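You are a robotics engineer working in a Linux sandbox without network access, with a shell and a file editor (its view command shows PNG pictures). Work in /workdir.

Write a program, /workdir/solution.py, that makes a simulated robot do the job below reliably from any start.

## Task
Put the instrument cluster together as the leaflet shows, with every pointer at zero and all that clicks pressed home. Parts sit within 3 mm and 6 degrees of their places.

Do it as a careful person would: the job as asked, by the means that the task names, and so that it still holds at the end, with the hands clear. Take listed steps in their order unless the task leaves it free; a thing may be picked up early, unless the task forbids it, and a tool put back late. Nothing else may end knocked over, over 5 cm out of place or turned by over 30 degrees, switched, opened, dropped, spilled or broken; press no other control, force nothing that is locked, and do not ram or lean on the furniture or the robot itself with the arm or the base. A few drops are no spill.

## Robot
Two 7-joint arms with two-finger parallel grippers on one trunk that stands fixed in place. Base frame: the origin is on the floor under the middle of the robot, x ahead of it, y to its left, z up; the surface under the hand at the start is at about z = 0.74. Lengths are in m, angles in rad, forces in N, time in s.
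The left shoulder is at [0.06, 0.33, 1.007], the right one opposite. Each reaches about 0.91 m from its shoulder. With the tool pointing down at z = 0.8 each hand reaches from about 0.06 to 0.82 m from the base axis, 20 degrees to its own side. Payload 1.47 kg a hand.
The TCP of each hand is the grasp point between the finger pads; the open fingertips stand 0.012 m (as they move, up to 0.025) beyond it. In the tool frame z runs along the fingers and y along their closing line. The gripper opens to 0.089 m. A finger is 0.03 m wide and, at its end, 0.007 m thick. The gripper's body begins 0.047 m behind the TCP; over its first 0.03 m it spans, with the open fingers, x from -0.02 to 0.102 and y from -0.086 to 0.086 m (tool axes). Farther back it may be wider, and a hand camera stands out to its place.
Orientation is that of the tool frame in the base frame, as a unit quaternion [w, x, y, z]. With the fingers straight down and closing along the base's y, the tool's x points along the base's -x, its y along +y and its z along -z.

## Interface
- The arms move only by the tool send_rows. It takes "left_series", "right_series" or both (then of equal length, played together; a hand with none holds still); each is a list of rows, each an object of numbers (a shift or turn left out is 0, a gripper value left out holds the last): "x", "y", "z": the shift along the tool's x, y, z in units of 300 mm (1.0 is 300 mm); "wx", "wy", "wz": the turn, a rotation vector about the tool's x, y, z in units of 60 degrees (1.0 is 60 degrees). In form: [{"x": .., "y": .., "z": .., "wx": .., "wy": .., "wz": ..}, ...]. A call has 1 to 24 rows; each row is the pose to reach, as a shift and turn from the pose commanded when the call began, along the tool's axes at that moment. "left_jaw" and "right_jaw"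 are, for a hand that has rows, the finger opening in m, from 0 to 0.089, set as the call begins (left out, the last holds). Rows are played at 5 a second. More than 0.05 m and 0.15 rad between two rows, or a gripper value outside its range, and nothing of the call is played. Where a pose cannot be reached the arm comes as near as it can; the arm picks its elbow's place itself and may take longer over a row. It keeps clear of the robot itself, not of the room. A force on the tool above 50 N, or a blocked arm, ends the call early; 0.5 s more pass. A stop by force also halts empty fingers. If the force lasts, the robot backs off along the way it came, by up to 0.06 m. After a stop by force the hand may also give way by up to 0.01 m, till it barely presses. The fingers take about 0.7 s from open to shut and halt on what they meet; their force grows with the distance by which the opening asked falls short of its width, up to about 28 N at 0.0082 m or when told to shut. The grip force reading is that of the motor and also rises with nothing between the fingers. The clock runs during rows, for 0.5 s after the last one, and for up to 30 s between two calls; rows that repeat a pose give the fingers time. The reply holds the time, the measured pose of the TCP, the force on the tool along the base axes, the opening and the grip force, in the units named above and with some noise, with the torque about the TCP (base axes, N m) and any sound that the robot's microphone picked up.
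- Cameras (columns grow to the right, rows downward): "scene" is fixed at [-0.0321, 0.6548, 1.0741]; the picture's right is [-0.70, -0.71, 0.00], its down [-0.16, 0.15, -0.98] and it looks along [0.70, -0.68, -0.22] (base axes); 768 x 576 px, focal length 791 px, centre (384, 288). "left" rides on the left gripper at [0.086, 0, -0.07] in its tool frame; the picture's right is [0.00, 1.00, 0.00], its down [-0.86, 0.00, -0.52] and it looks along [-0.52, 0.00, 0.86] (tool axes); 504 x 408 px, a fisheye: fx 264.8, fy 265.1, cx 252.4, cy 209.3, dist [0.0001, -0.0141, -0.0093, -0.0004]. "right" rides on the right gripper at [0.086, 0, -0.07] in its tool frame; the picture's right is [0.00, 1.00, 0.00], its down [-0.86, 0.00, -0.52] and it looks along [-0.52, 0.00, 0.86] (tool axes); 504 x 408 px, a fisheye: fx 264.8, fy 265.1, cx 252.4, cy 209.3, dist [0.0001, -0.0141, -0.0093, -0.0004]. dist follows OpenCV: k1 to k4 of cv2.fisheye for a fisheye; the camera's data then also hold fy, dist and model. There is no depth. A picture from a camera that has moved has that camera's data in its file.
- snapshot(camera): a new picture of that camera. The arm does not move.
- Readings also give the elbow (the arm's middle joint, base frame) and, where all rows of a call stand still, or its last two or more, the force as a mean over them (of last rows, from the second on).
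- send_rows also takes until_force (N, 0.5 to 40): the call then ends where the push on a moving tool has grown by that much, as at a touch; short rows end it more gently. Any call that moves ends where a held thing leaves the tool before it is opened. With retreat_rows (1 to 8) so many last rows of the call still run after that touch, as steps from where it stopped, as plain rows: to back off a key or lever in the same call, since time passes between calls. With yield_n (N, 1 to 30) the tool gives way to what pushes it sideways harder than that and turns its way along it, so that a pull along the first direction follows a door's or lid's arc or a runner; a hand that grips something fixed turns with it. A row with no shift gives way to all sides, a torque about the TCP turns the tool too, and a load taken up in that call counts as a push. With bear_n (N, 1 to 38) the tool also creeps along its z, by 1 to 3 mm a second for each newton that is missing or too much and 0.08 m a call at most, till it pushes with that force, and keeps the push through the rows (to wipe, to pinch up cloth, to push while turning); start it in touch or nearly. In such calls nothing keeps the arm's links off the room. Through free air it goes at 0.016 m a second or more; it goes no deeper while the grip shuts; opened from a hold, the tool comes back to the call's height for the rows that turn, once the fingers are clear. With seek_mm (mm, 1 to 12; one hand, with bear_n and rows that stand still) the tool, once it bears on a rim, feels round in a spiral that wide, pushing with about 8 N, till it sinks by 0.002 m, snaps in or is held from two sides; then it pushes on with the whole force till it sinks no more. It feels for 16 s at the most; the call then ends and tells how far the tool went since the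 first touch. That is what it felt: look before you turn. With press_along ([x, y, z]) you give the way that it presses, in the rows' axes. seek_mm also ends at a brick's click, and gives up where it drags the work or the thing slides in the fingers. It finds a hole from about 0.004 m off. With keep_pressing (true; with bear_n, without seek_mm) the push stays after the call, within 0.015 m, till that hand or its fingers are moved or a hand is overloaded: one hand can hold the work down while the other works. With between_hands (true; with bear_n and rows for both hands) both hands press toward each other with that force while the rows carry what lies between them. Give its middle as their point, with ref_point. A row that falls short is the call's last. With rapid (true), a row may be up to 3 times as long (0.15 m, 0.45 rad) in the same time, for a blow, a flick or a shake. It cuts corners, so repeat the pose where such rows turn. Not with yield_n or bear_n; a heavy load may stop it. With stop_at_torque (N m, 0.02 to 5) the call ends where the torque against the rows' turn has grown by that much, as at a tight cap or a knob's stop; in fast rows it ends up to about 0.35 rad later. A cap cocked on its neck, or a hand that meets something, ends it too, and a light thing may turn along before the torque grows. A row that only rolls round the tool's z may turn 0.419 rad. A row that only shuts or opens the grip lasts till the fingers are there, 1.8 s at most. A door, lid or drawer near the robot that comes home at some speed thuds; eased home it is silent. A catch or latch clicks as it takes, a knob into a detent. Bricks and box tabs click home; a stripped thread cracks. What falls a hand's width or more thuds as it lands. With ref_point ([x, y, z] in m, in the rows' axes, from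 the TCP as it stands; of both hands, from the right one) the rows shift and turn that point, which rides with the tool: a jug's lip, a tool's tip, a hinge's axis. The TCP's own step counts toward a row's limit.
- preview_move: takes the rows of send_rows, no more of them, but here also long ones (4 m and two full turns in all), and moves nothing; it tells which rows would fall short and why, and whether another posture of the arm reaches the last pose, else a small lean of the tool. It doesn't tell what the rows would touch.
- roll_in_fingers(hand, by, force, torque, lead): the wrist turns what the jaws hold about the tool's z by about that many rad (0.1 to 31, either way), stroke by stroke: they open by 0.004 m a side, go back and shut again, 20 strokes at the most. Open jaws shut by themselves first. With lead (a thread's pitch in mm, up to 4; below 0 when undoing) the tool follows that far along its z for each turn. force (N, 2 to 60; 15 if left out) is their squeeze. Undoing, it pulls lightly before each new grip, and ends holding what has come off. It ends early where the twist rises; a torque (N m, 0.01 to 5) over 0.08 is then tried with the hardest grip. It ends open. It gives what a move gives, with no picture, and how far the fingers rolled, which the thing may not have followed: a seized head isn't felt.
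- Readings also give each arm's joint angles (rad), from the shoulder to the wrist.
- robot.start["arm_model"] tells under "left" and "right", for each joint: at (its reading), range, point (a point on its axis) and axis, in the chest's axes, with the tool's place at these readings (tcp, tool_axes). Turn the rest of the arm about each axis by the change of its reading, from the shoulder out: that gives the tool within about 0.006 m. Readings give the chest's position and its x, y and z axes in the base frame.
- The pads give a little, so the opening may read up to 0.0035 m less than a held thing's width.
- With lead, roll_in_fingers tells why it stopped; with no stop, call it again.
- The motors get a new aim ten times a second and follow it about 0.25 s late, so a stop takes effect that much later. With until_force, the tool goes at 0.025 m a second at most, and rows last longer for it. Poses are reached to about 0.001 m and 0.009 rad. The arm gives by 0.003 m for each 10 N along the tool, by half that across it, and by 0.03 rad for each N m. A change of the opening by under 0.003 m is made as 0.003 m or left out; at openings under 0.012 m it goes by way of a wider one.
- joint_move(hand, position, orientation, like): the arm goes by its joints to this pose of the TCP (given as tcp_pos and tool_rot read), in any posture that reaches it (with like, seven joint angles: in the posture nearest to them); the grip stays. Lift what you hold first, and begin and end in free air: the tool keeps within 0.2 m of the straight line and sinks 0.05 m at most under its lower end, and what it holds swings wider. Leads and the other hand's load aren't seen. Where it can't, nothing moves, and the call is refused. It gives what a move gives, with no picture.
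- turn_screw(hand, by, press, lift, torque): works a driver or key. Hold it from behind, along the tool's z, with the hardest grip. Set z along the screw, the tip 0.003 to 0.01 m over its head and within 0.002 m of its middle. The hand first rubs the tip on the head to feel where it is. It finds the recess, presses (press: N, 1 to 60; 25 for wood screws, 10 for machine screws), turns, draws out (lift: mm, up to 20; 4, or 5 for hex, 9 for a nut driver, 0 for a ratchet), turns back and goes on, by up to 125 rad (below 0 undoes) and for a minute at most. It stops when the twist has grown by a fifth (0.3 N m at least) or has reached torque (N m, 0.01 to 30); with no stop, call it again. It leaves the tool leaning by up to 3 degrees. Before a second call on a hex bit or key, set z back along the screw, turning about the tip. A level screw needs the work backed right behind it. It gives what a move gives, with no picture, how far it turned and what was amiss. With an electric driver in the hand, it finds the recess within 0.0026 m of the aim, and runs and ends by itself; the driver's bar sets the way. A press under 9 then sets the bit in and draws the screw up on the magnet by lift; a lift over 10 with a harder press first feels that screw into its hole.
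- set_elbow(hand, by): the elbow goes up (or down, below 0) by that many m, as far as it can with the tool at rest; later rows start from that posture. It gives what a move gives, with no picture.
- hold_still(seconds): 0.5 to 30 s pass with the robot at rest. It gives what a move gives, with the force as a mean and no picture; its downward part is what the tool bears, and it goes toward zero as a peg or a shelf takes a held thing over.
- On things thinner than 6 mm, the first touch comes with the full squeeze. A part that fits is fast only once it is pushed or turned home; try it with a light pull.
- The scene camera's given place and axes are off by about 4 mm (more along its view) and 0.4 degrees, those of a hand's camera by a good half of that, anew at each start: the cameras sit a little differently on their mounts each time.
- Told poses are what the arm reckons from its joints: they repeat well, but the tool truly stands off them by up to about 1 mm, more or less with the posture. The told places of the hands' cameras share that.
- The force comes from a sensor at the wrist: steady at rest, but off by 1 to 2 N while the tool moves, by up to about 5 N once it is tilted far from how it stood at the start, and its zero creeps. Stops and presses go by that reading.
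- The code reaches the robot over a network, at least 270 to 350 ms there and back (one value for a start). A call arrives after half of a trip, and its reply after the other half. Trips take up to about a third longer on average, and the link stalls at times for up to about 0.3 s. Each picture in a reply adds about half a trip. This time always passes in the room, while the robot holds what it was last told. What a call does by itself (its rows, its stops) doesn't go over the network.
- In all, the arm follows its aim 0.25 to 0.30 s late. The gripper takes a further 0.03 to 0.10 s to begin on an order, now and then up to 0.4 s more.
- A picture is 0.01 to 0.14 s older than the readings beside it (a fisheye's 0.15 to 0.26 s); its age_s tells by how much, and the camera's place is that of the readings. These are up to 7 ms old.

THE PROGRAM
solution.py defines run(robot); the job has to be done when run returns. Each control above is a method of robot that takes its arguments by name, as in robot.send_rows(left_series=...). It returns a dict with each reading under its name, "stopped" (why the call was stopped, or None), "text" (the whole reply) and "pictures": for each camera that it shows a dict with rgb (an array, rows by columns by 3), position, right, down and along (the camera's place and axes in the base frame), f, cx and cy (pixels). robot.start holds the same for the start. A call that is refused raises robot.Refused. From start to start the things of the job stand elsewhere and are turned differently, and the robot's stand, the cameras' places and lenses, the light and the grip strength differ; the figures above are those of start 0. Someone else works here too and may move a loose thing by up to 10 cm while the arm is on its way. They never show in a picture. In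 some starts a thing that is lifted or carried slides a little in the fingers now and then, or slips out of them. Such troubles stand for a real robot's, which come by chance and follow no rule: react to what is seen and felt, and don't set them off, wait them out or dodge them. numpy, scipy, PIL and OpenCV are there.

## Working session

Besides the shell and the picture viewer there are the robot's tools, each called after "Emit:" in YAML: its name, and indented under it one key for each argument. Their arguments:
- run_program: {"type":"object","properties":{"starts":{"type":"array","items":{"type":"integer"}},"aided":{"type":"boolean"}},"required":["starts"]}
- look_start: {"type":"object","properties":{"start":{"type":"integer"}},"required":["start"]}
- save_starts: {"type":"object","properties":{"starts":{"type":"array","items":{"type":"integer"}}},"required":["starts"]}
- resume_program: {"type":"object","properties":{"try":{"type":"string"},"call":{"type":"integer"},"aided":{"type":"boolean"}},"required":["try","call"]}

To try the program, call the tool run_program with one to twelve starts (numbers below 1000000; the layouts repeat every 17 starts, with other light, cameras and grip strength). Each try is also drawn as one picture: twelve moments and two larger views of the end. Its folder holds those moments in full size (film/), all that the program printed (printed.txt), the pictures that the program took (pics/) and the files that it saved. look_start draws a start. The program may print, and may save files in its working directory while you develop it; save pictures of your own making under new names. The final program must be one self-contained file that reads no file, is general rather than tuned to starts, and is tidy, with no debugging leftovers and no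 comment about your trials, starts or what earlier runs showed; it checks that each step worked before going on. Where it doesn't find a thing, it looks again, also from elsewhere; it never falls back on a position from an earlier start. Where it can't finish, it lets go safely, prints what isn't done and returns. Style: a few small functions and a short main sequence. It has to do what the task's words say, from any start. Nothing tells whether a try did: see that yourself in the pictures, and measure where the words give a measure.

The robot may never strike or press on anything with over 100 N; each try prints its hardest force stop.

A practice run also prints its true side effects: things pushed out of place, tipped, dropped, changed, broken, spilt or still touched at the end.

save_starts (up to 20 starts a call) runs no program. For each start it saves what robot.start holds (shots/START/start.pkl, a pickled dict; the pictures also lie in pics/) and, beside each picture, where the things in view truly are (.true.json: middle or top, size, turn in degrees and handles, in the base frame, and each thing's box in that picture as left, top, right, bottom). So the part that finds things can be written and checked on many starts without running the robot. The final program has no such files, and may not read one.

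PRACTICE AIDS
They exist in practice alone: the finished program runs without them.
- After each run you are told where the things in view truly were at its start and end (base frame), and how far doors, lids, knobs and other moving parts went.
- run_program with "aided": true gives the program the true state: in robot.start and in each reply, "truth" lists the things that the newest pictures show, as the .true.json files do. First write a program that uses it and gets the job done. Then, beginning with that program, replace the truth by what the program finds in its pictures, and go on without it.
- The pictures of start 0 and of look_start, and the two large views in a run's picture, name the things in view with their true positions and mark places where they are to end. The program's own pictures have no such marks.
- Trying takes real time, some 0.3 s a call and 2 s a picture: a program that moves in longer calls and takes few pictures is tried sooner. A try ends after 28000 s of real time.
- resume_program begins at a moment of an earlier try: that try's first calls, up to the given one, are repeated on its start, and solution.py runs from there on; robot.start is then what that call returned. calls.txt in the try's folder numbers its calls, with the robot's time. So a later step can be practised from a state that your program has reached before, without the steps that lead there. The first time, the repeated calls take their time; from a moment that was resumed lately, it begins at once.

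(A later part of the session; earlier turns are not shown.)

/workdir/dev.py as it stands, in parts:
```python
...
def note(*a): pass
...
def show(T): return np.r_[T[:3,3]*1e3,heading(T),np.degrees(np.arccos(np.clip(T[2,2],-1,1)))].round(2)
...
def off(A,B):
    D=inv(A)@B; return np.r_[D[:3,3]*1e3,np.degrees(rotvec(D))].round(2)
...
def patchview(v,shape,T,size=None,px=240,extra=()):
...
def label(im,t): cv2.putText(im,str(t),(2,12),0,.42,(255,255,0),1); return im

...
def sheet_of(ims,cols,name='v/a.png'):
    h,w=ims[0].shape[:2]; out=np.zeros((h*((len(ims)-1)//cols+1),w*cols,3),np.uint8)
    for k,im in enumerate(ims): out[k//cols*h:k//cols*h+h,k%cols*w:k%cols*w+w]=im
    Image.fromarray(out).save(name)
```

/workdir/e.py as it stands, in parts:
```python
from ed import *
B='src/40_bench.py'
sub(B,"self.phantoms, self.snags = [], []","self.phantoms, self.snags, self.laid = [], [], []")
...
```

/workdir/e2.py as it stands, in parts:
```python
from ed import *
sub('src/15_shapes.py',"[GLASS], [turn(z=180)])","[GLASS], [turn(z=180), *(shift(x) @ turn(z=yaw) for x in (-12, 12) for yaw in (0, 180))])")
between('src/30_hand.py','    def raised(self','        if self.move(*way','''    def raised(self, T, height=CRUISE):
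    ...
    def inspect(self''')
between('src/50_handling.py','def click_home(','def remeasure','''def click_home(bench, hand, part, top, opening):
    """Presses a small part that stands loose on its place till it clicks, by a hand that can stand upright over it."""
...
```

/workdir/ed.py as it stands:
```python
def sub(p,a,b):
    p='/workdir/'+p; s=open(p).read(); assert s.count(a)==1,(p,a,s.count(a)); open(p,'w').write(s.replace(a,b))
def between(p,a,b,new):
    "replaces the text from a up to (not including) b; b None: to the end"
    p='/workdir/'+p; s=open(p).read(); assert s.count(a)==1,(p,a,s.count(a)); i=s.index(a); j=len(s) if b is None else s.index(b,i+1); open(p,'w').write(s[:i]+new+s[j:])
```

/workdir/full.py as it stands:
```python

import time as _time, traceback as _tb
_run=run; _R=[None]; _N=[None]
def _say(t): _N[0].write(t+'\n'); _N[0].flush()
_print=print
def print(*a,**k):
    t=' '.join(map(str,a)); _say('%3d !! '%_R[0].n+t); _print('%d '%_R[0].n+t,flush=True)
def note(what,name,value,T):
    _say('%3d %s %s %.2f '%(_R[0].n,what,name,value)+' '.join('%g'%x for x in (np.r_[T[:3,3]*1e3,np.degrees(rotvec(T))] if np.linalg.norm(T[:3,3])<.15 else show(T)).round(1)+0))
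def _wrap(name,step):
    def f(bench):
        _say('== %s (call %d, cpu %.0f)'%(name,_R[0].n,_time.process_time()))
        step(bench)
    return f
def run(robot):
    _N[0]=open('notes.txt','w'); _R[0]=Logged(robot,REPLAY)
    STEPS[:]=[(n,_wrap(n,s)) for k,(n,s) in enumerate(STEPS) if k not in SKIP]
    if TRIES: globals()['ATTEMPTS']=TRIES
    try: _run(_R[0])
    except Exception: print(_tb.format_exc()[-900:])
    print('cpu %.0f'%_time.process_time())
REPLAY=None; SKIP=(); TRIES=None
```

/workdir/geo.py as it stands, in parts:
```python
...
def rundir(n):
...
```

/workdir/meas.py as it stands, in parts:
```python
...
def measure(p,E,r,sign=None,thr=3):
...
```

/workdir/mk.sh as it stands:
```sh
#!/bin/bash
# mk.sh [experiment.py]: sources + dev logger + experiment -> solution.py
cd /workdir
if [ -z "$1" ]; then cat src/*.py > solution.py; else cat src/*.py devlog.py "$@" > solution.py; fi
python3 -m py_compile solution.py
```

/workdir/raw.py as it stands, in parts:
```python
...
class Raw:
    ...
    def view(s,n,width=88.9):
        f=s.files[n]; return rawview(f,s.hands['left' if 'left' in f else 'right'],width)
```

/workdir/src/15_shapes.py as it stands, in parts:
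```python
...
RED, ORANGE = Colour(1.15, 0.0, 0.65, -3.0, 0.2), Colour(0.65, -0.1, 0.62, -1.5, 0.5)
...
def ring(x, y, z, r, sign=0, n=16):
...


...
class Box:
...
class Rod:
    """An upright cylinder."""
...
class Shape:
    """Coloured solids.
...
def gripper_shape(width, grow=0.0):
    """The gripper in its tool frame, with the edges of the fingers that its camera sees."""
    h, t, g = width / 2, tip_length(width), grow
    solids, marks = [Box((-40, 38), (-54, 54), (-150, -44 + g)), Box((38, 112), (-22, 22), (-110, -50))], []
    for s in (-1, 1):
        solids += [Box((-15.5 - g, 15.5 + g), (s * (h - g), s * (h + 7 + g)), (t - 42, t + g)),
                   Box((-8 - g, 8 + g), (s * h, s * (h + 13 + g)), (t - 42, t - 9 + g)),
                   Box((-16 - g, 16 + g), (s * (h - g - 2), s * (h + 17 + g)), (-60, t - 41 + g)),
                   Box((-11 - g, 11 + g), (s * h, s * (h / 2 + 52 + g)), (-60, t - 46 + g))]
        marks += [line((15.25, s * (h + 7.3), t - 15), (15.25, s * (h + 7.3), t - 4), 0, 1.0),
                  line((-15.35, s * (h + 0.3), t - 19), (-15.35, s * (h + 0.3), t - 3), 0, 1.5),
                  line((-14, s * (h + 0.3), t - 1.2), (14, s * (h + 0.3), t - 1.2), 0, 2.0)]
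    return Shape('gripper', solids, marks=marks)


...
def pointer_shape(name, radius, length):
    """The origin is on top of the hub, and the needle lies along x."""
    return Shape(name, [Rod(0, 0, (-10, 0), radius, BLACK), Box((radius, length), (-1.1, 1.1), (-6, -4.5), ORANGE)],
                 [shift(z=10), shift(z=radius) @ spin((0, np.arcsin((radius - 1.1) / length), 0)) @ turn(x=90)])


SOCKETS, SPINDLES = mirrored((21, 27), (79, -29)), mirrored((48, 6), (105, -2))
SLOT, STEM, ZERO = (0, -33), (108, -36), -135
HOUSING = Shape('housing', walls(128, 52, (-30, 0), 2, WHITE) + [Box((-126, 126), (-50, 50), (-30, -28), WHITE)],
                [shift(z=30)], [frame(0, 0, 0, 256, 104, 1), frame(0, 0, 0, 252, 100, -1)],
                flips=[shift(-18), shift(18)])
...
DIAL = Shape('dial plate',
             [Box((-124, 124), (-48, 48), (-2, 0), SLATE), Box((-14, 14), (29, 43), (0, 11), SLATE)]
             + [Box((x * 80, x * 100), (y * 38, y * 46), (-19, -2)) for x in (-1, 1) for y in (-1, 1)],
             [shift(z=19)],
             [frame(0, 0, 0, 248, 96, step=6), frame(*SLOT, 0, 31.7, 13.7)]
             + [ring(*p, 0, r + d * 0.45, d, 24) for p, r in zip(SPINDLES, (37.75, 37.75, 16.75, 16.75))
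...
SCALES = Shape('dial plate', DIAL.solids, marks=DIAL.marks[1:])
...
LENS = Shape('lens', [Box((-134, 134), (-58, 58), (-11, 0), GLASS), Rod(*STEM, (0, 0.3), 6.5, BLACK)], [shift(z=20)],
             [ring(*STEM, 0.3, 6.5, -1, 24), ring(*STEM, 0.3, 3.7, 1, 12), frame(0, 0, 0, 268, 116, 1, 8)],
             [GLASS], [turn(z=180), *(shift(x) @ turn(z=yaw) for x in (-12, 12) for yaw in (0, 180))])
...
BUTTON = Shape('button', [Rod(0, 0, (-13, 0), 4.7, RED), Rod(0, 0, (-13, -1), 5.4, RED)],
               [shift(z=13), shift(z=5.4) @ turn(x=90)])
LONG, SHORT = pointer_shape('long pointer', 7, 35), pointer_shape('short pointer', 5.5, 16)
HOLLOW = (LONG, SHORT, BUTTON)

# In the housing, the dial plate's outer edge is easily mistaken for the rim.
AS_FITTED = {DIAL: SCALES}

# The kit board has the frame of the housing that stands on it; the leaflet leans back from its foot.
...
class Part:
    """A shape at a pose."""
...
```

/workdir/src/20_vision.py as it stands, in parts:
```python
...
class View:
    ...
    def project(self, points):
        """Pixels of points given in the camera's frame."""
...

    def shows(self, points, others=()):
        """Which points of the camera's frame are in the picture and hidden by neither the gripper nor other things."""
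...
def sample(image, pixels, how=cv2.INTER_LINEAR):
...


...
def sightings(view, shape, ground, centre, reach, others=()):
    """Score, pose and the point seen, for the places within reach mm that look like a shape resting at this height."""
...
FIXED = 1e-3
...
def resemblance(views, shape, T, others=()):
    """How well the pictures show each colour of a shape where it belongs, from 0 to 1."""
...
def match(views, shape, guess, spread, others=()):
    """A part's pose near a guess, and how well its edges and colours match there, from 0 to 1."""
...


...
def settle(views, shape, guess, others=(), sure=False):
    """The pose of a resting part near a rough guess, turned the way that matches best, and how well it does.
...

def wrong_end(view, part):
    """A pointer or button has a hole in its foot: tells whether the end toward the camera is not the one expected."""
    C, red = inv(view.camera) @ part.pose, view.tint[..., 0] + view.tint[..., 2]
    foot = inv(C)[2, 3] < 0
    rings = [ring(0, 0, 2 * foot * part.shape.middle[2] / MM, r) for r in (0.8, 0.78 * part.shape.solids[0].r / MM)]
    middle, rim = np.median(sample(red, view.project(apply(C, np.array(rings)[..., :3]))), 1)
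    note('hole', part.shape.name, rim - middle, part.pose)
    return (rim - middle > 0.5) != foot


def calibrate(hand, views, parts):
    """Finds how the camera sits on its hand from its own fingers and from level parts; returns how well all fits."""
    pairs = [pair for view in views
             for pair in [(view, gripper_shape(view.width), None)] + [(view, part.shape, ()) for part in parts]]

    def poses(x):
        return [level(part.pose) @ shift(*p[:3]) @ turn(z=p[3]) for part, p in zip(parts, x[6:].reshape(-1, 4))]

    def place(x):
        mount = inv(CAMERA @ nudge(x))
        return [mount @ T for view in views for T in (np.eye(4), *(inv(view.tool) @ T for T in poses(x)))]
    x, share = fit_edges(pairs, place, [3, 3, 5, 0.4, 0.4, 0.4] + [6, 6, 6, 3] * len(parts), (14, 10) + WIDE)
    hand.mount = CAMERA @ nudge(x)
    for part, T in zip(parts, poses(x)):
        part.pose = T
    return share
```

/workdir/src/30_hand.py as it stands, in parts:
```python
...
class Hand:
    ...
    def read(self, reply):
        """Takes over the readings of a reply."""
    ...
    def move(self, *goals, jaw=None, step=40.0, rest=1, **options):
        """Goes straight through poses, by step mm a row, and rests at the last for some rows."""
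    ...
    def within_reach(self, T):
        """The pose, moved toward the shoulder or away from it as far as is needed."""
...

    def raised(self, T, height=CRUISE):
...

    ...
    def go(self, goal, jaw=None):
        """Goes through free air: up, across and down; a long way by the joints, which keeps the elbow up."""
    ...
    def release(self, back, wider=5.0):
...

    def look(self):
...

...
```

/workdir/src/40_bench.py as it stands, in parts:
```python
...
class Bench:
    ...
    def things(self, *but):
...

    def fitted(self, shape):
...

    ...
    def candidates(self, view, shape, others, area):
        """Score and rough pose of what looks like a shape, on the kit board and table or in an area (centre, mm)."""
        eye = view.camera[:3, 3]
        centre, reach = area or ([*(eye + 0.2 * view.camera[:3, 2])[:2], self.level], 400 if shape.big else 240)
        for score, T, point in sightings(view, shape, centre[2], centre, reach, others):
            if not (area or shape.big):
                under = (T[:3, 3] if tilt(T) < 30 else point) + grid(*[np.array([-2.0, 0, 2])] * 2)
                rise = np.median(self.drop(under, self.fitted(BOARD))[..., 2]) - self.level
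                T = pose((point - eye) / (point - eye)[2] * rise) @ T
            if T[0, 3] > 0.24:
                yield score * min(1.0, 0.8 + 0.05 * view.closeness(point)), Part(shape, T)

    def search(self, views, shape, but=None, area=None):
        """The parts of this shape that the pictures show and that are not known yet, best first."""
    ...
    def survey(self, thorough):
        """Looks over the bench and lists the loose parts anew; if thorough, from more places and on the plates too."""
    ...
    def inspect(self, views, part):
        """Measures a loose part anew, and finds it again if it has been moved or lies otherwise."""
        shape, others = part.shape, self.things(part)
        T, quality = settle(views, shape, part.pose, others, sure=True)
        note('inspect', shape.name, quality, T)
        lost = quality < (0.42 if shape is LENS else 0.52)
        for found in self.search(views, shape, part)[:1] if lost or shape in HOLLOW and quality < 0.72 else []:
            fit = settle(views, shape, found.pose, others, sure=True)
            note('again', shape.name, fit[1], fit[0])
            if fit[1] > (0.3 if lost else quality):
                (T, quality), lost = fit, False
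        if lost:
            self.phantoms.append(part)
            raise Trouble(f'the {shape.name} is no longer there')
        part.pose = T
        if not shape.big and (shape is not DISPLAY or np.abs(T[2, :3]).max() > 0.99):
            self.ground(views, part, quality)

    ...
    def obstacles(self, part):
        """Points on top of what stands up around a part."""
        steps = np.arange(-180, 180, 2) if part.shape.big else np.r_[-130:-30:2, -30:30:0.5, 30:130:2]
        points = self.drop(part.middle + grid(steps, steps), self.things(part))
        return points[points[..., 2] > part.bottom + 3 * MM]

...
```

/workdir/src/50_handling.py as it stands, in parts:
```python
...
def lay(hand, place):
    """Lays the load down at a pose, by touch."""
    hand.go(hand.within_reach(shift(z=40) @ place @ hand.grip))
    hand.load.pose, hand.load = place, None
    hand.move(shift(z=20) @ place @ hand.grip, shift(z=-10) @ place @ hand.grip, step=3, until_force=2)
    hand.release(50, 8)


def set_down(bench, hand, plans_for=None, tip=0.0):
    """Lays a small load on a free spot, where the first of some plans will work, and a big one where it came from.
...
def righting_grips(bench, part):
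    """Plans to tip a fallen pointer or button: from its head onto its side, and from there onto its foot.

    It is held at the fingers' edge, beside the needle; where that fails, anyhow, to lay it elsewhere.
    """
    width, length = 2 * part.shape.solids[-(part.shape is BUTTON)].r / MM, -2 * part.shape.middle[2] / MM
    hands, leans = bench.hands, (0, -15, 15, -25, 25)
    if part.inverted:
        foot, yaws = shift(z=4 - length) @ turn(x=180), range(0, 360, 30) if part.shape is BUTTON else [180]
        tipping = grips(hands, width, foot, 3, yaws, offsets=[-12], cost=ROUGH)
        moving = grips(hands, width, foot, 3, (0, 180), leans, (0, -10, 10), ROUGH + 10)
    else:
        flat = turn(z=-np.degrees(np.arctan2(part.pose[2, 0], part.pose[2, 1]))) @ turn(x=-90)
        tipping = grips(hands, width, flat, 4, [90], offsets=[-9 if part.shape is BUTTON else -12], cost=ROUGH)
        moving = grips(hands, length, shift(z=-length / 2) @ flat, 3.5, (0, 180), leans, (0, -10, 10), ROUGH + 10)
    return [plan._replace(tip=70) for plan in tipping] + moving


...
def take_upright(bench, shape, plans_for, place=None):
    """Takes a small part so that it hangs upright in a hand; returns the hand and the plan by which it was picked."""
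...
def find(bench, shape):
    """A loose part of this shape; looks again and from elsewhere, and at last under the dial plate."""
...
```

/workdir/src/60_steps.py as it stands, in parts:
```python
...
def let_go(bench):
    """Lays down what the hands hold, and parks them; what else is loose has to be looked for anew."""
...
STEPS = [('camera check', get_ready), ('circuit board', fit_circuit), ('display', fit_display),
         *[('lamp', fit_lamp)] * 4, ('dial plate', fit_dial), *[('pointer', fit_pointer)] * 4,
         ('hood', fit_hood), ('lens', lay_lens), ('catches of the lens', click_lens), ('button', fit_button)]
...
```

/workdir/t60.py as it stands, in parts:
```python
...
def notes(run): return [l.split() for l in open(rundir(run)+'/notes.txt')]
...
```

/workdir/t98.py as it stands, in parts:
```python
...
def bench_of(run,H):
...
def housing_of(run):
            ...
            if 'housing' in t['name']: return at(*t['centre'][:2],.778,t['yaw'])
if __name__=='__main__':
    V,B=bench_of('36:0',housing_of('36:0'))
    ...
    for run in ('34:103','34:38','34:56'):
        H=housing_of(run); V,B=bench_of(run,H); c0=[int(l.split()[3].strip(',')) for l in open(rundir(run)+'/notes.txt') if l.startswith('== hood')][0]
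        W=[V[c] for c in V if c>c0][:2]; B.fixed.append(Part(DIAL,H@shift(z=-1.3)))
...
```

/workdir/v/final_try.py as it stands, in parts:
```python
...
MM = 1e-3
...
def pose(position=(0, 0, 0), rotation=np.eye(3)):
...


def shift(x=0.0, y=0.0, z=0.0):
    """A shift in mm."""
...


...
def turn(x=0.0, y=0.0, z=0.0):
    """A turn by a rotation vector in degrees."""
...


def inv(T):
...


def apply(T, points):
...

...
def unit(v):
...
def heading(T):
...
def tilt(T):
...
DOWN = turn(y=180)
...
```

```bash
cd /workdir && cat > t99.py <<'E'
from t98 import *
def on_side(views, shape, T, others):
    hub = pose(apply(T, (0, 0, -5 * MM)))
    guesses = sorted((hub @ turn(z=yaw) @ turn(y=-rise) @ turn(x=90) @ shift(z=5)
                      for yaw in heading(T) + np.arange(0, 360, 20) for rise in (-10, 15, 40, 65, 85)),
                     key=lambda guess: -resemblance(views, shape, guess, others))
    return max((match(views, shape, guess, (3, 3, 3, 6, 10, 15), others) for guess in guesses[:8]), key=lambda fit: fit[1])
SH={'long':LONG,'short':SHORT}
def cases(run):
    out=[]
    for l in open(rundir(run)+'/notes.txt'):
        w=l.replace(' pointer','').split()
        if len(w)>3 and w[1] in('inspect','again') and w[2] in SH:
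            c=int(w[0]); x=list(map(float,w[4:9])); r=(c,SH[w[2]],pose(np.array(x[:3])*MM)@turn(z=x[3])@turn(x=x[4]),float(w[3]))
            if out and out[-1][0]==c:
                if r[3]>out[-1][3]: out[-1]=r
            else: out.append(r)
    return out
def truth_near(v,P):
    ts=[t for t in v.truth or [] if 'pointer' in t['name'] and 'centre' in t]
    t=min(ts,key=lambda t:np.linalg.norm(np.array(t['centre'])-P)) if ts else {}
    return t.get('centre'),t.get('tilt')
if __name__=='__main__':
  for run in sys.argv[1:]:
    V,B=bench_of(run,housing_of(run))
    for c,sh,T,q in cases(run):
        W=[V[k] for k in V if k<=c][-2:]; t=time.time()
        U=pose(apply(T,(0,0,-5*MM)))@turn(z=heading(T))@shift(z=5)
        U,qu=settle(W,sh,U,B.things(),True); L,ql=on_side(W,sh,U,B.things())
        print(run,c,sh.name[:5],'up %.2f side %.2f'%(qu,ql),show(L),'rise %.0f'%np.degrees(np.arcsin(L[2,0])),truth_near(W[-1],apply(L,sh.middle)),'%.1fs'%(time.time()-t))
E
OMP_NUM_THREADS=1 python3 t99.py 36:0 > o1.txt & OMP_NUM_THREADS=1 python3 t99.py 36:79 34:103 34:38 34:63; wait; cat o1.txt
```

```text
36:79 56 short up 0.81 side 0.66 [507.81 384.57 756.44 132.61  95.94] rise 5 ([0.5, 0.385, 0.759], 0) 2.6s
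36:79 75 short up 0.74 side 0.76 [442.4  280.58 753.   165.88  89.66] rise -24 ([0.437, 0.276, 0.752], 89) 2.7s
36:79 93 short up 0.71 side 0.72 [442.55 280.98 754.23 167.89  93.25] rise -27 ([0.437, 0.276, 0.752], 89) 2.7s
36:79 112 long  up 0.85 side 0.73 [507.57 330.49 757.26 133.77  84.22] rise 3 ([0.494, 0.337, 0.759], 0) 2.7s
36:79 133 long  up 0.73 side 0.79 [493.39 474.11 746.43  -3.64  91.54] rise -10 ([0.505, 0.478, 0.745], 90) 2.5s
36:79 151 long  up 0.73 side 0.77 [493.24 473.51 748.06  -2.58  92.72] rise -18 ([0.505, 0.478, 0.745], 90) 2.6s
36:79 163 long  up 0.76 side 0.81 [493.02 473.59 746.17  -3.99  91.07] rise -10 ([0.505, 0.478, 0.745], 90) 2.5s
36:79 177 long  up 0.74 side 0.81 [494.77 473.3  745.84   0.37  89.15] rise -13 ([0.506, 0.478, 0.745], 90) 2.4s
36:79 191 long  up 0.73 side 0.78 [495.98 471.1  746.56   6.74  92.6 ] rise -8 ([0.507, 0.478, 0.745], 90) 2.5s
36:79 205 long  up 0.77 side 0.79 [496.24 471.2  746.01   8.01  90.96] rise -13 ([0.507, 0.478, 0.745], 90) 2.5s
36:79 217 long  up 0.70 side 0.79 [496.57 470.97 746.91   9.37  91.67] rise -15 ([0.508, 0.478, 0.745], 90) 2.6s
36:79 233 long  up 0.72 side 0.81 [499.51 470.06 746.69  11.29  90.47] rise -10 ([0.509, 0.477, 0.745], 90) 2.5s
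36:79 251 long  up 0.73 side 0.81 [500.81 468.65 746.06  14.21  91.03] rise -14 ([0.51, 0.477, 0.745], 90) 2.4s
36:79 270 long  up 0.75 side 0.78 [451.36 284.06 754.88  24.82  90.32] rise -15 ([0.46, 0.294, 0.753], 90) 2.6s
36:79 278 long  up 0.08 side 0.28 [444.49 287.6  755.17  11.95  73.6 ] rise 18 ([0.46, 0.294, 0.753], 90) 2.8s
36:79 299 long  up 0.86 side 0.75 [ 476.65  490.23  742.17 -127.63   89.16] rise 6 ([0.473, 0.478, 0.745], 0) 2.5s
34:103 483 long  up 0.86 side 0.73 [505.42 331.63 757.87 133.65  83.39] rise 1 ([0.494, 0.337, 0.759], 0) 3.8s
34:103 520 long  up 0.85 side 0.73 [505.77 223.77 758.05 133.83  84.12] rise 1 ([0.494, 0.229, 0.759], 0) 3.0s
34:103 556 short up 0.81 side 0.67 [506.01 386.08 755.88 135.4   95.88] rise 8 ([0.5, 0.385, 0.759], 0) 2.6s
34:103 592 short up 0.83 side 0.68 [505.82 278.09 755.54 135.03  96.35] rise 5 ([0.5, 0.277, 0.759], 0) 2.5s
34:38 432 long  up 0.83 side 0.73 [555.53 332.57 757.86 133.67  83.25] rise 2 ([0.544, 0.337, 0.759], 0) 2.9s
34:38 472 long  up 0.87 side 0.73 [555.75 224.41 758.54 133.62  84.57] rise 0 ([0.544, 0.229, 0.759], 0) 2.6s
34:38 525 short up 0.82 side 0.68 [555.83 279.42 753.78 136.    83.52] rise 29 ([0.55, 0.277, 0.759], 0) 2.5s
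34:38 561 short up 0.83 side 0.69 [555.76 387.14 752.48 134.38  90.49] rise 29 ([0.55, 0.385, 0.759], 0) 2.7s
34:63 433 long  up 0.85 side 0.71 [455.28 331.83 758.39 133.77  84.86] rise 1 ([0.444, 0.337, 0.759], 0) 2.5s
34:63 470 long  up 0.85 side 0.74 [455.25 224.18 757.79 133.95  84.04] rise 2 ([0.444, 0.229, 0.759], 0) 2.4s
34:63 506 short up 0.79 side 0.66 [456.01 386.4  753.3  135.2   94.38] rise 18 ([0.45, 0.385, 0.759], 0) 2.5s
34:63 566 short up 0.81 side 0.70 [455.68 278.73 754.38 134.7   88.09] rise 22 ([0.45, 0.277, 0.759], 0) 2.5s
36:0 56 short up 0.81 side 0.70 [507.49 285.25 757.   133.96  84.86] rise 8 ([0.5, 0.285, 0.759], 0) 2.8s
36:0 77 short up 0.46 side 0.73 [ 457.11  296.64  753.42 -170.12   89.97] rise 66 ([0.457, 0.291, 0.757], 90) 2.8s
36:0 95 short up 0.51 side 0.76 [ 457.57  296.26  752.   -173.41   92.09] rise 65 ([0.457, 0.291, 0.757], 90) 2.8s
36:0 117 long  up 0.87 side 0.74 [507.76 230.92 758.07 134.08  82.98] rise 5 ([0.494, 0.237, 0.759], 0) 2.6s
36:0 138 long  up 0.11 side 0.32 [450.9  283.93 759.67 -18.08  90.63] rise 28 ([0.471, 0.282, 0.766], 90) 2.5s
36:0 178 long  up 0.87 side 0.72 [507.34 123.15 758.64 133.94  84.64] rise 1 ([0.494, 0.129, 0.759], 0) 2.5s
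36:0 197 long  up 0.78 side 0.79 [477.69 213.44 753.83  -2.04  90.04] rise -11 ([0.49, 0.218, 0.753], 90) 2.5s
36:0 215 long  up 0.75 side 0.80 [477.7  213.73 753.6   -0.95  89.85] rise -14 ([0.49, 0.218, 0.753], 90) 2.5s
36:0 227 long  up 0.75 side 0.79 [477.93 213.91 754.97  -0.81  89.91] rise -15 ([0.49, 0.219, 0.753], 90) 2.5s
36:0 239 long  up 0.73 side 0.78 [477.89 214.99 753.02  -1.29  83.55] rise -7 ([0.491, 0.219, 0.753], 90) 2.5s
36:0 253 long  up 0.76 side 0.79 [480.64 213.4  754.84   3.08  90.32] rise -13 ([0.492, 0.218, 0.753], 90) 2.5s
36:0 270 long  up 0.76 side 0.78 [445.11 188.33 753.37  13.85  82.6 ] rise -13 ([0.456, 0.196, 0.753], 90) 2.9s
36:0 280 long  up 0.12 side 0.38 [443.87 193.29 755.94  10.87  58.14] rise 27 ([0.456, 0.196, 0.753], 90) 2.9s
36:0 299 long  up 0.92 side 0.73 [442.68 194.76 750.55 -29.71  95.79] rise 4 ([0.457, 0.193, 0.753], 180) 2.7s
36:0 305 long  up 0.89 side 0.75 [442.99 195.25 750.89 -30.52  86.67] rise 4 ([0.457, 0.193, 0.753], 180) 2.7s
36:0 324 long  up 0.83 side 0.75 [476.38 287.34 752.85 -38.34 107.93] rise -3 ([0.489, 0.284, 0.753], 180) 2.5s
36:0 338 long  up 0.90 side 0.75 [475.26 289.07 751.35 -39.24  97.63] rise 3 ([0.488, 0.285, 0.753], 180) 2.7s
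36:0 352 long  up 0.91 side 0.75 [473.36 292.42 751.   -40.48  96.49] rise 2 ([0.487, 0.288, 0.753], 180) 3.1s
36:0 366 long  up 0.87 side 0.71 [488.28 307.63 749.26 -82.25  99.57] rise 3 ([0.496, 0.295, 0.753], 180) 2.7s
36:0 374 long  up 0.90 side 0.73 [488.83 307.28 751.13 -82.34  99.95] rise 3 ([0.496, 0.295, 0.753], 180) 2.5s
36:0 391 long  up 0.89 side 0.75 [ 465.18  208.9   753.22 -127.01   81.91] rise 0 ([0.461, 0.195, 0.753], 180) 2.6s
36:0 412 long  up 0.67 side 0.81 [438.57 259.46 754.07 179.8   90.48] rise -15 ([0.426, 0.255, 0.752], 90) 2.8s
```

```bash
cd /workdir && cat > t100.py <<'E'
from t99 import *
def groove(view, part):
    C, radius = inv(view.camera) @ part.pose, part.shape.solids[0].r / MM
    rings = np.array([ring(0, 0, z, radius, n=36)[:, :3] for z in np.linspace(-1.5, -8.5, 22)])
    facing = np.argsort(-rings[0, :, :2] @ inv(C)[:2, 3])[:9]
    shade = np.median(sample(view.tint[..., 2], view.project(apply(C, rings[:, facing]))), 1)
    return shade
ims=[]
for run,calls in (('36:0',(95,215,227,239,253,270,412)),('36:79',(93,151,163,177,191,205,270))):
    V,B=bench_of(run,housing_of(run))
    for c,sh,T,q in cases(run):
        if c not in calls: continue
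        W=[V[k] for k in V if k<=c][-2:]
        U=pose(apply(T,(0,0,-5*MM)))@turn(z=heading(T))@shift(z=5)
        U,qu=settle(W,sh,U,B.things(),True); L,ql=on_side(W,sh,U,B.things())
        v=V[min(k for k in V if k>c)]; L,_=match([v],sh,L,(1,1,1,FIXED,FIXED,2)); s=groove(v,Part(sh,L)); s-=np.median(s)
        print(run,c,'top %.2f foot %.2f'%(s[:11].min(),s[11:].min()),(s*100).round().astype(int),'hole',wrong_end(v,Part(sh,L)))
        ims.append(label(patchview(v,Shape('x',[Rod(0,0,(0,.3),sh.solids[0].r/MM,RED)]),L,14,200),c))
sheet_of(ims,7)
E
OMP_NUM_THREADS=1 python3 t100.py
```

```text
36:0 95 top -0.37 foot -0.01 [ 15  15  10  -1 -22 -37 -36 -21  -5   6  10  10   7   4   0  -1  -1  -1   0   2   1  -1] hole True
36:0 215 top -0.36 foot 0.01 [-15 -20 -26 -32 -36 -33 -20 -13  -4  -1  -1   1   6   9   9   7   8   6   5   6   6   8] hole True
36:0 227 top -0.62 foot -0.01 [ -9 -11 -26 -45 -62 -56 -35 -14   3   3   2  -1   0   2   3   4   4   1   0   0   0   2] hole True
36:0 239 top -0.35 foot -0.01 [ -4  -1  -7 -15 -34 -35 -27 -11  -3  -2   4   2   1  -1   2   4   4   3   2   4   6   8] hole False
36:0 253 top -0.35 foot 0.00 [ -3  -6 -10 -11 -22 -33 -35 -28 -14  -4   0   0   4   7   7   7   8   6   2   1   4   4] hole True
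36:0 270 top -0.24 foot -0.04 [-24 -20 -16  -7  -1   2   2   1  -1  -3  -5  -4  -3  -1   1   2   6   5   7  10  19  33] hole False
36:0 412 top -0.37 foot -0.01 [-19 -26 -31 -37 -33 -21  -5  -2   0   1   3   3   3   6   3  -1  -1   0   3   3  12  33] hole False
36:79 93 top 0.00 foot -0.42 [  5   5   5   5   5   4   4   4   3   1   0   0  -2  -9 -22 -34 -42 -25 -13  -7  -6  -8] hole True
36:79 151 top -0.02 foot -0.41 [  0   0   2   3   4   3   2   1   0  -1  -2  -2  -4 -10 -21 -34 -41 -21  -9   0   2   2] hole True
36:79 163 top -0.01 foot -0.41 [ -1   0   0   0  -1  -1   0   2   3   5   6   5  -4 -19 -32 -41 -24  -5   7   7   9   7] hole True
36:79 177 top -0.03 foot -0.34 [  1   3   3   2   0  -1  -2  -3  -3   0   2   2  -5 -16 -29 -34 -24 -10   0   5   3   1] hole True
36:79 191 top -0.04 foot -0.23 [ -4  -2   0   0   0  -1   0   1   1   3   6   7   6  -1 -15 -23 -19 -12  -4   4   8   9] hole True
36:79 205 top 0.01 foot -0.57 [  2   2   2   4   5   5   4   3   2   3   1  -3  -8 -21 -41 -57 -45 -24  -9  -2  -1  -2] hole True
36:79 270 top -0.03 foot -0.31 [  4   4   3   2   0  -1  -1  -3  -1   2   4   5   0 -11 -21 -31 -20  -6  -1   2   2   2] hole True
```

View /workdir/v/a.png

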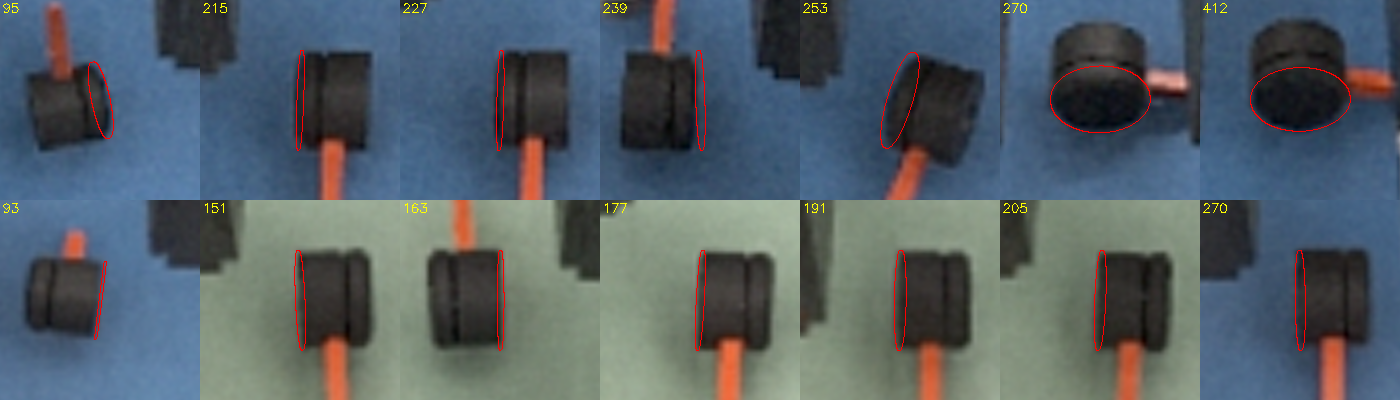

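```bash
cd /workdir && cat ed.py && cat > e_.py <<'E'
from ed import *
sub('15_shapes','''    solids, marks = [Box((-40, 38), (-54, 54), (-150, -44 + g)), Box((38, 112), (-22, 22), (-110, -50))], []
''','''    solids, marks = [Box((-40, 38), (-54, 54), (-150, -44 + g)), Box((-58, 38), (-58, 58), (-150, -95)),
                     Box((38, 112), (-22, 22), (-110, -50))], []
''')
sub('15_shapes','''# In the housing, the dial plate's outer edge is easily mistaken for the rim.
AS_FITTED = {DIAL: SCALES}
''','''# In the housing, the dial plate's outer edge is easily mistaken for the rim; on that plate, a hub hardly shows.
AS_FITTED = {DIAL: SCALES}
ON_PLATE = {shape: Shape(shape.name, shape.solids, shape.rests, keys=[ORANGE]) for shape in (LONG, SHORT)}
''')
between('20_vision','def wrong_end(','def calibrate(','''def tumbled(views, shape, guess, others):
    """The pose and match of a pointer near a guess; on its side, it may hold its needle at any height."""
    hub = pose(apply(guess, (0, 0, -5 * MM))) @ turn(z=heading(guess))
    upright = settle(views, shape, guess if abs(guess[2, 2]) > 0.5 else hub @ shift(z=5), others, sure=True)
    sides = sorted((hub @ turn(z=yaw) @ turn(y=-rise) @ turn(x=90) @ shift(z=5)
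                    for yaw in range(0, 360, 20) for rise in (-10, 15, 40, 65, 85)),
                   key=lambda T: -resemblance(views, shape, T, others))
    lying = max((match(views, shape, T, (3, 3, 3, 4, 10, 15), others) for T in sides[:8]), key=lambda fit: fit[1])
    return lying if lying[1] > upright[1] - 0.035 else upright


def wrong_end(view, part):
    """Tells whether a pointer or button is the other way round: its foot has a hole, and a hub a groove near its top."""
    C, radius, middle = inv(view.camera) @ part.pose, part.shape.solids[0].r / MM, part.shape.middle[2] / MM
    eye = unit(inv(C)[:3, 3] - (0, 0, middle * MM))

    def shades(rings):
        return np.median(sample(view.tint[..., 0] + view.tint[..., 2], view.project(apply(C, rings[..., :3]))), 1)
    if part.shape is not BUTTON and abs(part.pose[2, 2]) < 0.5:
        rings = np.array([ring(0, 0, z, radius, n=36) for z in np.linspace(-0.5, -9.5, 28)])
        flank = shades(rings[:, np.argsort(-rings[0, :, :3] @ eye)[:9]])
        top, foot = (flank[:-6] + flank[6:] - 2 * flank[3:-3]).reshape(2, -1).max(1)
        note('groove', part.shape.name, top - foot, part.pose)
        return foot > top + 0.1
    hole, rim = shades(np.array([ring(0, 0, 2 * middle * (eye[2] < 0), r) for r in (0.8, 0.78 * radius)]))
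    note('hole', part.shape.name, rim - hole, part.pose)
    return abs(eye[2]) > 0.35 and (rim - hole > 0.5) != (eye[2] < 0)


''')
sub('40_bench','''        for score, T, point in sightings(view, shape, centre[2], centre, reach, others):
''','''        looks = ON_PLATE.get(shape, shape) if area else shape
        for score, T, point in sightings(view, looks, centre[2], centre, reach, others):
''')
sub('40_bench','''        lost = quality < (0.42 if shape is LENS else 0.52)
''','''        if shape in (LONG, SHORT) and 0.4 < quality < 0.8:
            T, quality = tumbled(views, shape, T, others)
        lost = quality < (0.42 if shape is LENS else 0.52)
''')
sub('40_bench','''            fit = settle(views, shape, found.pose, others, sure=True)
''','''            fit = (tumbled if shape in (LONG, SHORT) else partial(settle, sure=True))(views, shape, found.pose, others)
''')
sub('40_bench','''np.r_[-130:-30:2, -30:30:0.5, 30:130:2]''','''np.r_[-190:-30:2, -30:30:0.5, 30:190:2]''')
sub('50_handling','''    hand.release(50, 8)


def set_down''','''    hand.release(0, 8)
    hand.move(hand.within_reach(shift(z=50) @ hand.aim), step=15)


def set_down''')
sub('50_handling','''range(0, 360, 30) if part.shape is BUTTON else [180]''','''range(0, 360, 30) if part.shape is BUTTON else (90, 270)''')
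E
python3 e_.py; grep -n "def inspect" -A32 src/40_bench.py
```

```text
def sub(p,a,b):
    p='/workdir/'+p; s=open(p).read(); assert s.count(a)==1,(p,a,s.count(a)); open(p,'w').write(s.replace(a,b))
def between(p,a,b,new):
    "replaces the text from a up to (not including) b; b None: to the end"
    p='/workdir/'+p; s=open(p).read(); assert s.count(a)==1,(p,a,s.count(a)); i=s.index(a); j=len(s) if b is None else s.index(b,i+1); open(p,'w').write(s[:i]+new+s[j:])
138:    def inspect(self, views, part):
139-        """Measures a loose part anew, and finds it again if it has been moved or lies otherwise."""
140-        shape, others = part.shape, self.things(part)
141-        T, quality = settle(views, shape, part.pose, others, sure=True)
142-        note('inspect', shape.name, quality, T)
143-        lost = quality < (0.42 if shape is LENS else 0.52)
144-        for found in self.search(views, shape, part)[:1] if lost or shape in HOLLOW and quality < 0.72 else []:
145-            fit = settle(views, shape, found.pose, others, sure=True)
146-            note('again', shape.name, fit[1], fit[0])
147-            if fit[1] > (0.3 if lost else quality):
148-                (T, quality), lost = fit, False
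149-        if lost:
150-            self.phantoms.append(part)
151-            raise Trouble(f'the {shape.name} is no longer there')
152-        part.pose = T
153-        if not shape.big and (shape is not DISPLAY or np.abs(T[2, :3]).max() > 0.99):
154-            self.ground(views, part, quality)
155-
156-    def ground(self, views, part, quality):
157-        """Sets a small part on what bears it, unless it is clearly seen to lie higher."""
158-        T, others = part.pose, self.things(part)
159-        below = self.drop(T[:3, 3] + grid(*[np.arange(-4, 5, 2.0)] * 2), others)[..., 2] - self.level
160-        heights = [rest[2, 3] for rest in part.shape.rests if abs(rest[2, 2] - T[2, 2]) < 0.5] or [0.0]
161-        gap = min(np.add.outer(below, heights).ravel() + views[0].hand.level - T[2, 3], key=abs)
162-        grounded, better = settle(views, part.shape, pose((0, 0, gap)) @ T, others)
163-        if gap > -4 * MM or better > quality:
164-            part.pose = grounded
165-
166-    def obstacles(self, part):
167-        """Points on top of what stands up around a part."""
168-        steps = np.arange(-180, 180, 2) if part.shape.big else np.r_[-130:-30:2, -30:30:0.5, 30:130:2]
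169-        points = self.drop(part.middle + grid(steps, steps), self.things(part))
170-        return points[points[..., 2] > part.bottom + 3 * MM]Traceback (most recent call last):
  File "/workdir/e_.py", line 2, in <module>
    sub('15_shapes','''    solids, marks = [Box((-40, 38), (-54, 54), (-150, -44 + g)), Box((38, 112), (-22, 22), (-110, -50))], []
    ~~~^^^^^^^^^^^^^^^^^^^^^^^^^^^^^^^^^^^^^^^^^^^^^^^^^^^^^^^^^^^^^^^^^^^^^^^^^^^^^^^^^^^^^^^^^^^^^^^^^^^^^^^^^^^^^^^^^^^^^^^^^^^^
    ''','''    solids, marks = [Box((-40, 38), (-54, 54), (-150, -44 + g)), Box((-58, 38), (-58, 58), (-150, -95)),
    ^^^^^^^^^^^^^^^^^^^^^^^^^^^^^^^^^^^^^^^^^^^^^^^^^^^^^^^^^^^^^^^^^^^^^^^^^^^^^^^^^^^^^^^^^^^^^^^^^^^^^^^^^^^^^^^
                         Box((38, 112), (-22, 22), (-110, -50))], []
                         ^^^^^^^^^^^^^^^^^^^^^^^^^^^^^^^^^^^^^^^^^^^
    ''')
    ^^^^
  File "/workdir/ed.py", line 2, in sub
    p='/workdir/'+p; s=open(p).read(); assert s.count(a)==1,(p,a,s.count(a)); open(p,'w').write(s.replace(a,b))
                       ~~~~^^^
FileNotFoundError: [Errno 2] No such file or directory: '/workdir/15_shapes'
```

```bash
cd /workdir && python3 - <<'E'
import re
s=open('e_.py').read()
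s=re.sub(r"(sub|between)\('(\d\d_\w+)'",r"\1('src/\2.py'",s)
i=s.index("sub('src/40_bench.py','''        lost = quality"); j=s.index("sub('src/40_bench.py','''np.r_")
s=s[:i]+'''between('src/40_bench.py',"        T, quality = settle(views, shape, part.pose, others, sure=True)","            note('again'",\'\'\'        measure = settle_pointer if shape in (LONG, SHORT) else partial(settle, sure=True)
        T, quality = measure(views, shape, part.pose, others)
        note('inspect', shape.name, quality, T)
        lost = quality < (0.42 if shape is LENS else 0.52)
        for found in self.search(views, shape, part)[:1] if lost or shape in HOLLOW and quality < 0.68 else []:
            fit = measure(views, shape, found.pose, others)
\'\'\')
sub('src/10_base.py','import lru_cache','import lru_cache, partial')
'''+s[j:]
s=s.replace("def tumbled(","def settle_pointer(").replace('''others, sure=True)
    sides =''','''others, sure=True)
    if not 0.35 < upright[1] < 0.8:
        return upright
    sides =''')
open('e_.py','w').write(s)
E
python3 e_.py && grep -n "def settle_pointer" -A14 src/20_vision.py && OMP_NUM_THREADS=1 python3 - <<'E'
from t98 import *
for run in ('34:103','34:38','34:63'):
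    H=housing_of(run); V,B=bench_of(run,H); c0=[int(l.split()[3].strip(',')) for l in open(rundir(run)+'/notes.txt') if l.startswith('== hood')][0]
    W=[V[c] for c in V if c>c0][:2]; B.fixed.append(Part(DIAL,H@shift(z=-1.3)))
    for sh in (LONG,SHORT):
        print(run,sh.name,[off(H,p.pose).round() for p in B.search(W,sh,area=((H@shift(z=0))[:3,3],150))])
Image.fromarray(W[0].rgb.astype(np.uint8)[::-1,::-1]).resize((1008,816)).save('v/a.png')
E
```

```text
249:def settle_pointer(views, shape, guess, others):
250-    """The pose and match of a pointer near a guess; on its side, it may hold its needle at any height."""
251-    hub = pose(apply(guess, (0, 0, -5 * MM))) @ turn(z=heading(guess))
252-    upright = settle(views, shape, guess if abs(guess[2, 2]) > 0.5 else hub @ shift(z=5), others, sure=True)
253-    if not 0.35 < upright[1] < 0.8:
254-        return upright
255-    sides = sorted((hub @ turn(z=yaw) @ turn(y=-rise) @ turn(x=90) @ shift(z=5)
256-                    for yaw in range(0, 360, 20) for rise in (-10, 15, 40, 65, 85)),
257-                   key=lambda T: -resemblance(views, shape, T, others))
258-    lying = max((match(views, shape, T, (3, 3, 3, 4, 10, 15), others) for T in sides[:8]), key=lambda fit: fit[1])
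259-    return lying if lying[1] > upright[1] - 0.035 else upright
260-
261-
262-def wrong_end(view, part):
263-    """Tells whether a pointer or button is the other way round: its foot has a hole, and a hub a groove near its top."""
34:103 long pointer [array([ 18., -26.,  10.,  -0.,   0.,  47.]), array([-78., -23.,  10.,   0.,  -0.,  42.]), array([  52.,    9.,   10.,    0.,    0., -137.])]
34:103 short pointer [array([ 105.,   -1.,   10.,    0.,   -0., -136.]), array([ 84., -18.,  10.,  -0.,  -0.,  34.]), array([ -46.,    6.,   10.,    0.,   -0., -138.]), array([  45.,   10.,    5.,   58.,  -97., -112.]), array([ 33., -13.,  10.,  -0.,   0.,  56.])]
34:38 long pointer [array([  49.,    5.,   10.,    0.,    0., -135.]), array([-76., -26.,  10.,   0.,  -0.,  46.]), array([ 19., -32.,   8.,  82.,  40.,  26.])]
34:38 short pointer [array([ 106.,   -3.,   10.,   -0.,   -0., -134.]), array([ -46.,    4.,   10.,   -0.,    0., -137.]), array([ 83., -21.,  10.,   0.,  -0.,  32.]), array([  47.,    4.,   10.,    0.,   -0., -121.]), array([-64., -11.,  10.,  -0.,  -0.,  41.]), array([ 33., -17.,  10.,   0.,  -0.,  56.]), array([ 17., -25.,  10.,  -0.,   0.,  40.])]
34:63 long pointer [array([  49.,    9.,   10.,   -0.,   -0., -135.]), array([ 16., -23.,  10.,   0.,  -0.,  42.]), array([-79., -21.,  10.,   0.,  -0.,  40.])]
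34:63 short pointer [array([ 104.,   -1.,   10.,   -0.,   -0., -138.]), array([ 83., -18.,  10.,   0.,  -0.,  34.]), array([  47.,    6.,   10.,    0.,   -0., -136.]), array([ 32., -13.,  10.,  -0.,   0.,  60.]), array([-65.,  -8.,  10.,   0.,   0.,  37.]), array([ -49.,   11.,   10.,   -0.,   -0., -114.])]
```

View /workdir/v/a.png

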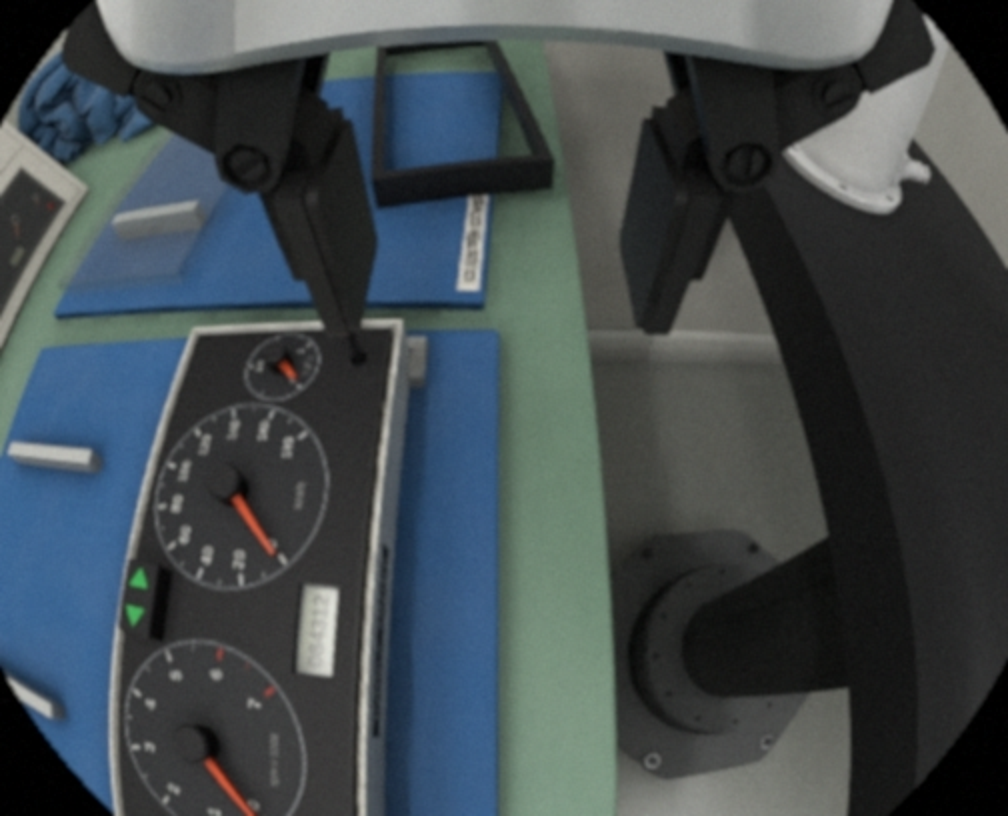

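```bash
cd /workdir && cat > e_.py <<'E'
from ed import *
sub('src/15_shapes.py','''/ length), 0)) @ turn(x=90)])
''','''/ length), 0)) @ turn(x=90)],
                 flips=[shift(radius + length) @ turn(z=180)])
''')
E
python3 e_.py && OMP_NUM_THREADS=1 python3 - <<'E'
from t98 import *
for run in ('34:103','34:38','34:63','34:64','34:67'):
    H=housing_of(run); V,B=bench_of(run,H); c0=[int(l.split()[3].strip(',')) for l in open(rundir(run)+'/notes.txt') if l.startswith('== hood')][0]
    W=[V[c] for c in V if c>c0][:2]; B.fixed.append(Part(DIAL,H@shift(z=-1.3)))
    for sh,p in zip((LONG,LONG,SHORT),SPINDLES[:2]+SPINDLES[3:]):
        T=H@shift(*p,10)@turn(z=ZERO)
        print(run,sh.name,[round(match(W,sh,T@f,(3,3,2,FIXED,FIXED,10),B.things())[1],2) for f in sh.flips], round(settle_pointer(W,sh,T,B.things())[1],2), round(tilt(settle_pointer(W,sh,T,B.things())[0])))
E
```

```text
34:103 long pointer [np.float64(0.8), np.float64(0.68)] 0.8 0
34:103 long pointer [np.float64(0.81), np.float64(0.63)] 0.81 0
34:103 short pointer [np.float64(0.74), np.float64(0.62)] 0.74 0
34:38 long pointer [np.float64(0.84), np.float64(0.7)] 0.84 0
34:38 long pointer [np.float64(0.8), np.float64(0.65)] 0.8 0
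34:38 short pointer [np.float64(0.76), np.float64(0.66)] 0.76 0
34:63 long pointer [np.float64(0.79), np.float64(0.65)] 0.79 0
34:63 long pointer [np.float64(0.76), np.float64(0.61)] 0.76 0
34:63 short pointer [np.float64(0.74), np.float64(0.59)] 0.74 0
34:64 long pointer [np.float64(0.81), np.float64(0.67)] 0.81 0
34:64 long pointer [np.float64(0.77), np.float64(0.64)] 0.77 0
34:64 short pointer [np.float64(0.74), np.float64(0.63)] 0.74 0
34:67 long pointer [np.float64(0.85), np.float64(0.7)] 0.85 0
34:67 long pointer [np.float64(0.86), np.float64(0.64)] 0.86 0
34:67 short pointer [np.float64(0.78), np.float64(0.62)] 0.78 0
```

```bash
cd /workdir && cat > x1.py <<'E'
def _trial(shape,plans_for,dx,dy):
    def f(bench):
        H=bench.fitted(HOUSING)[0].middle
        hand,plan=take_upright(bench,shape,plans_for); hand.move(hand.raised(hand.aim))
        hand.go(pose((H[0]+dx,H[1]+dy,.86),hand.aim[:3,:3])@turn(25,15,0)); hand.load=None; hand.move(hand.aim,jaw=40); note('DROPPED',shape.name,0,hand.pose)
        for k in range(3):
            try:
                let_go(bench); bench.survey(thorough=k>0); find(bench,shape)
                mine=[p for p in bench.loose if p.shape is shape]; note('COUNT',shape.name,len(mine),DOWN)
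                mine.sort(key=lambda p:abs(p.middle[2]-.759)<.0015 and p.upright); bench.loose=[p for p in bench.loose if p not in mine[1:]]
                hand,plan=take_upright(bench,shape,plans_for); hand.move(hand.raised(hand.aim)); v=hand.look(); note('HELD',shape.name,0,hand.load.pose)
                set_down(bench,hand); bench.loose+=mine[1:]; return
            except Trouble as t: print('recover:',t)
    return f
STEPS[1:]=[('short',_trial(SHORT,pointer_grips,-.04,.2)),('long',_trial(LONG,pointer_grips,.04,.26)),('button',_trial(BUTTON,button_grips,-.04,.3))]
TRIES=1
E
./mk.sh full.py x1.py
```

```text
(no output)
```

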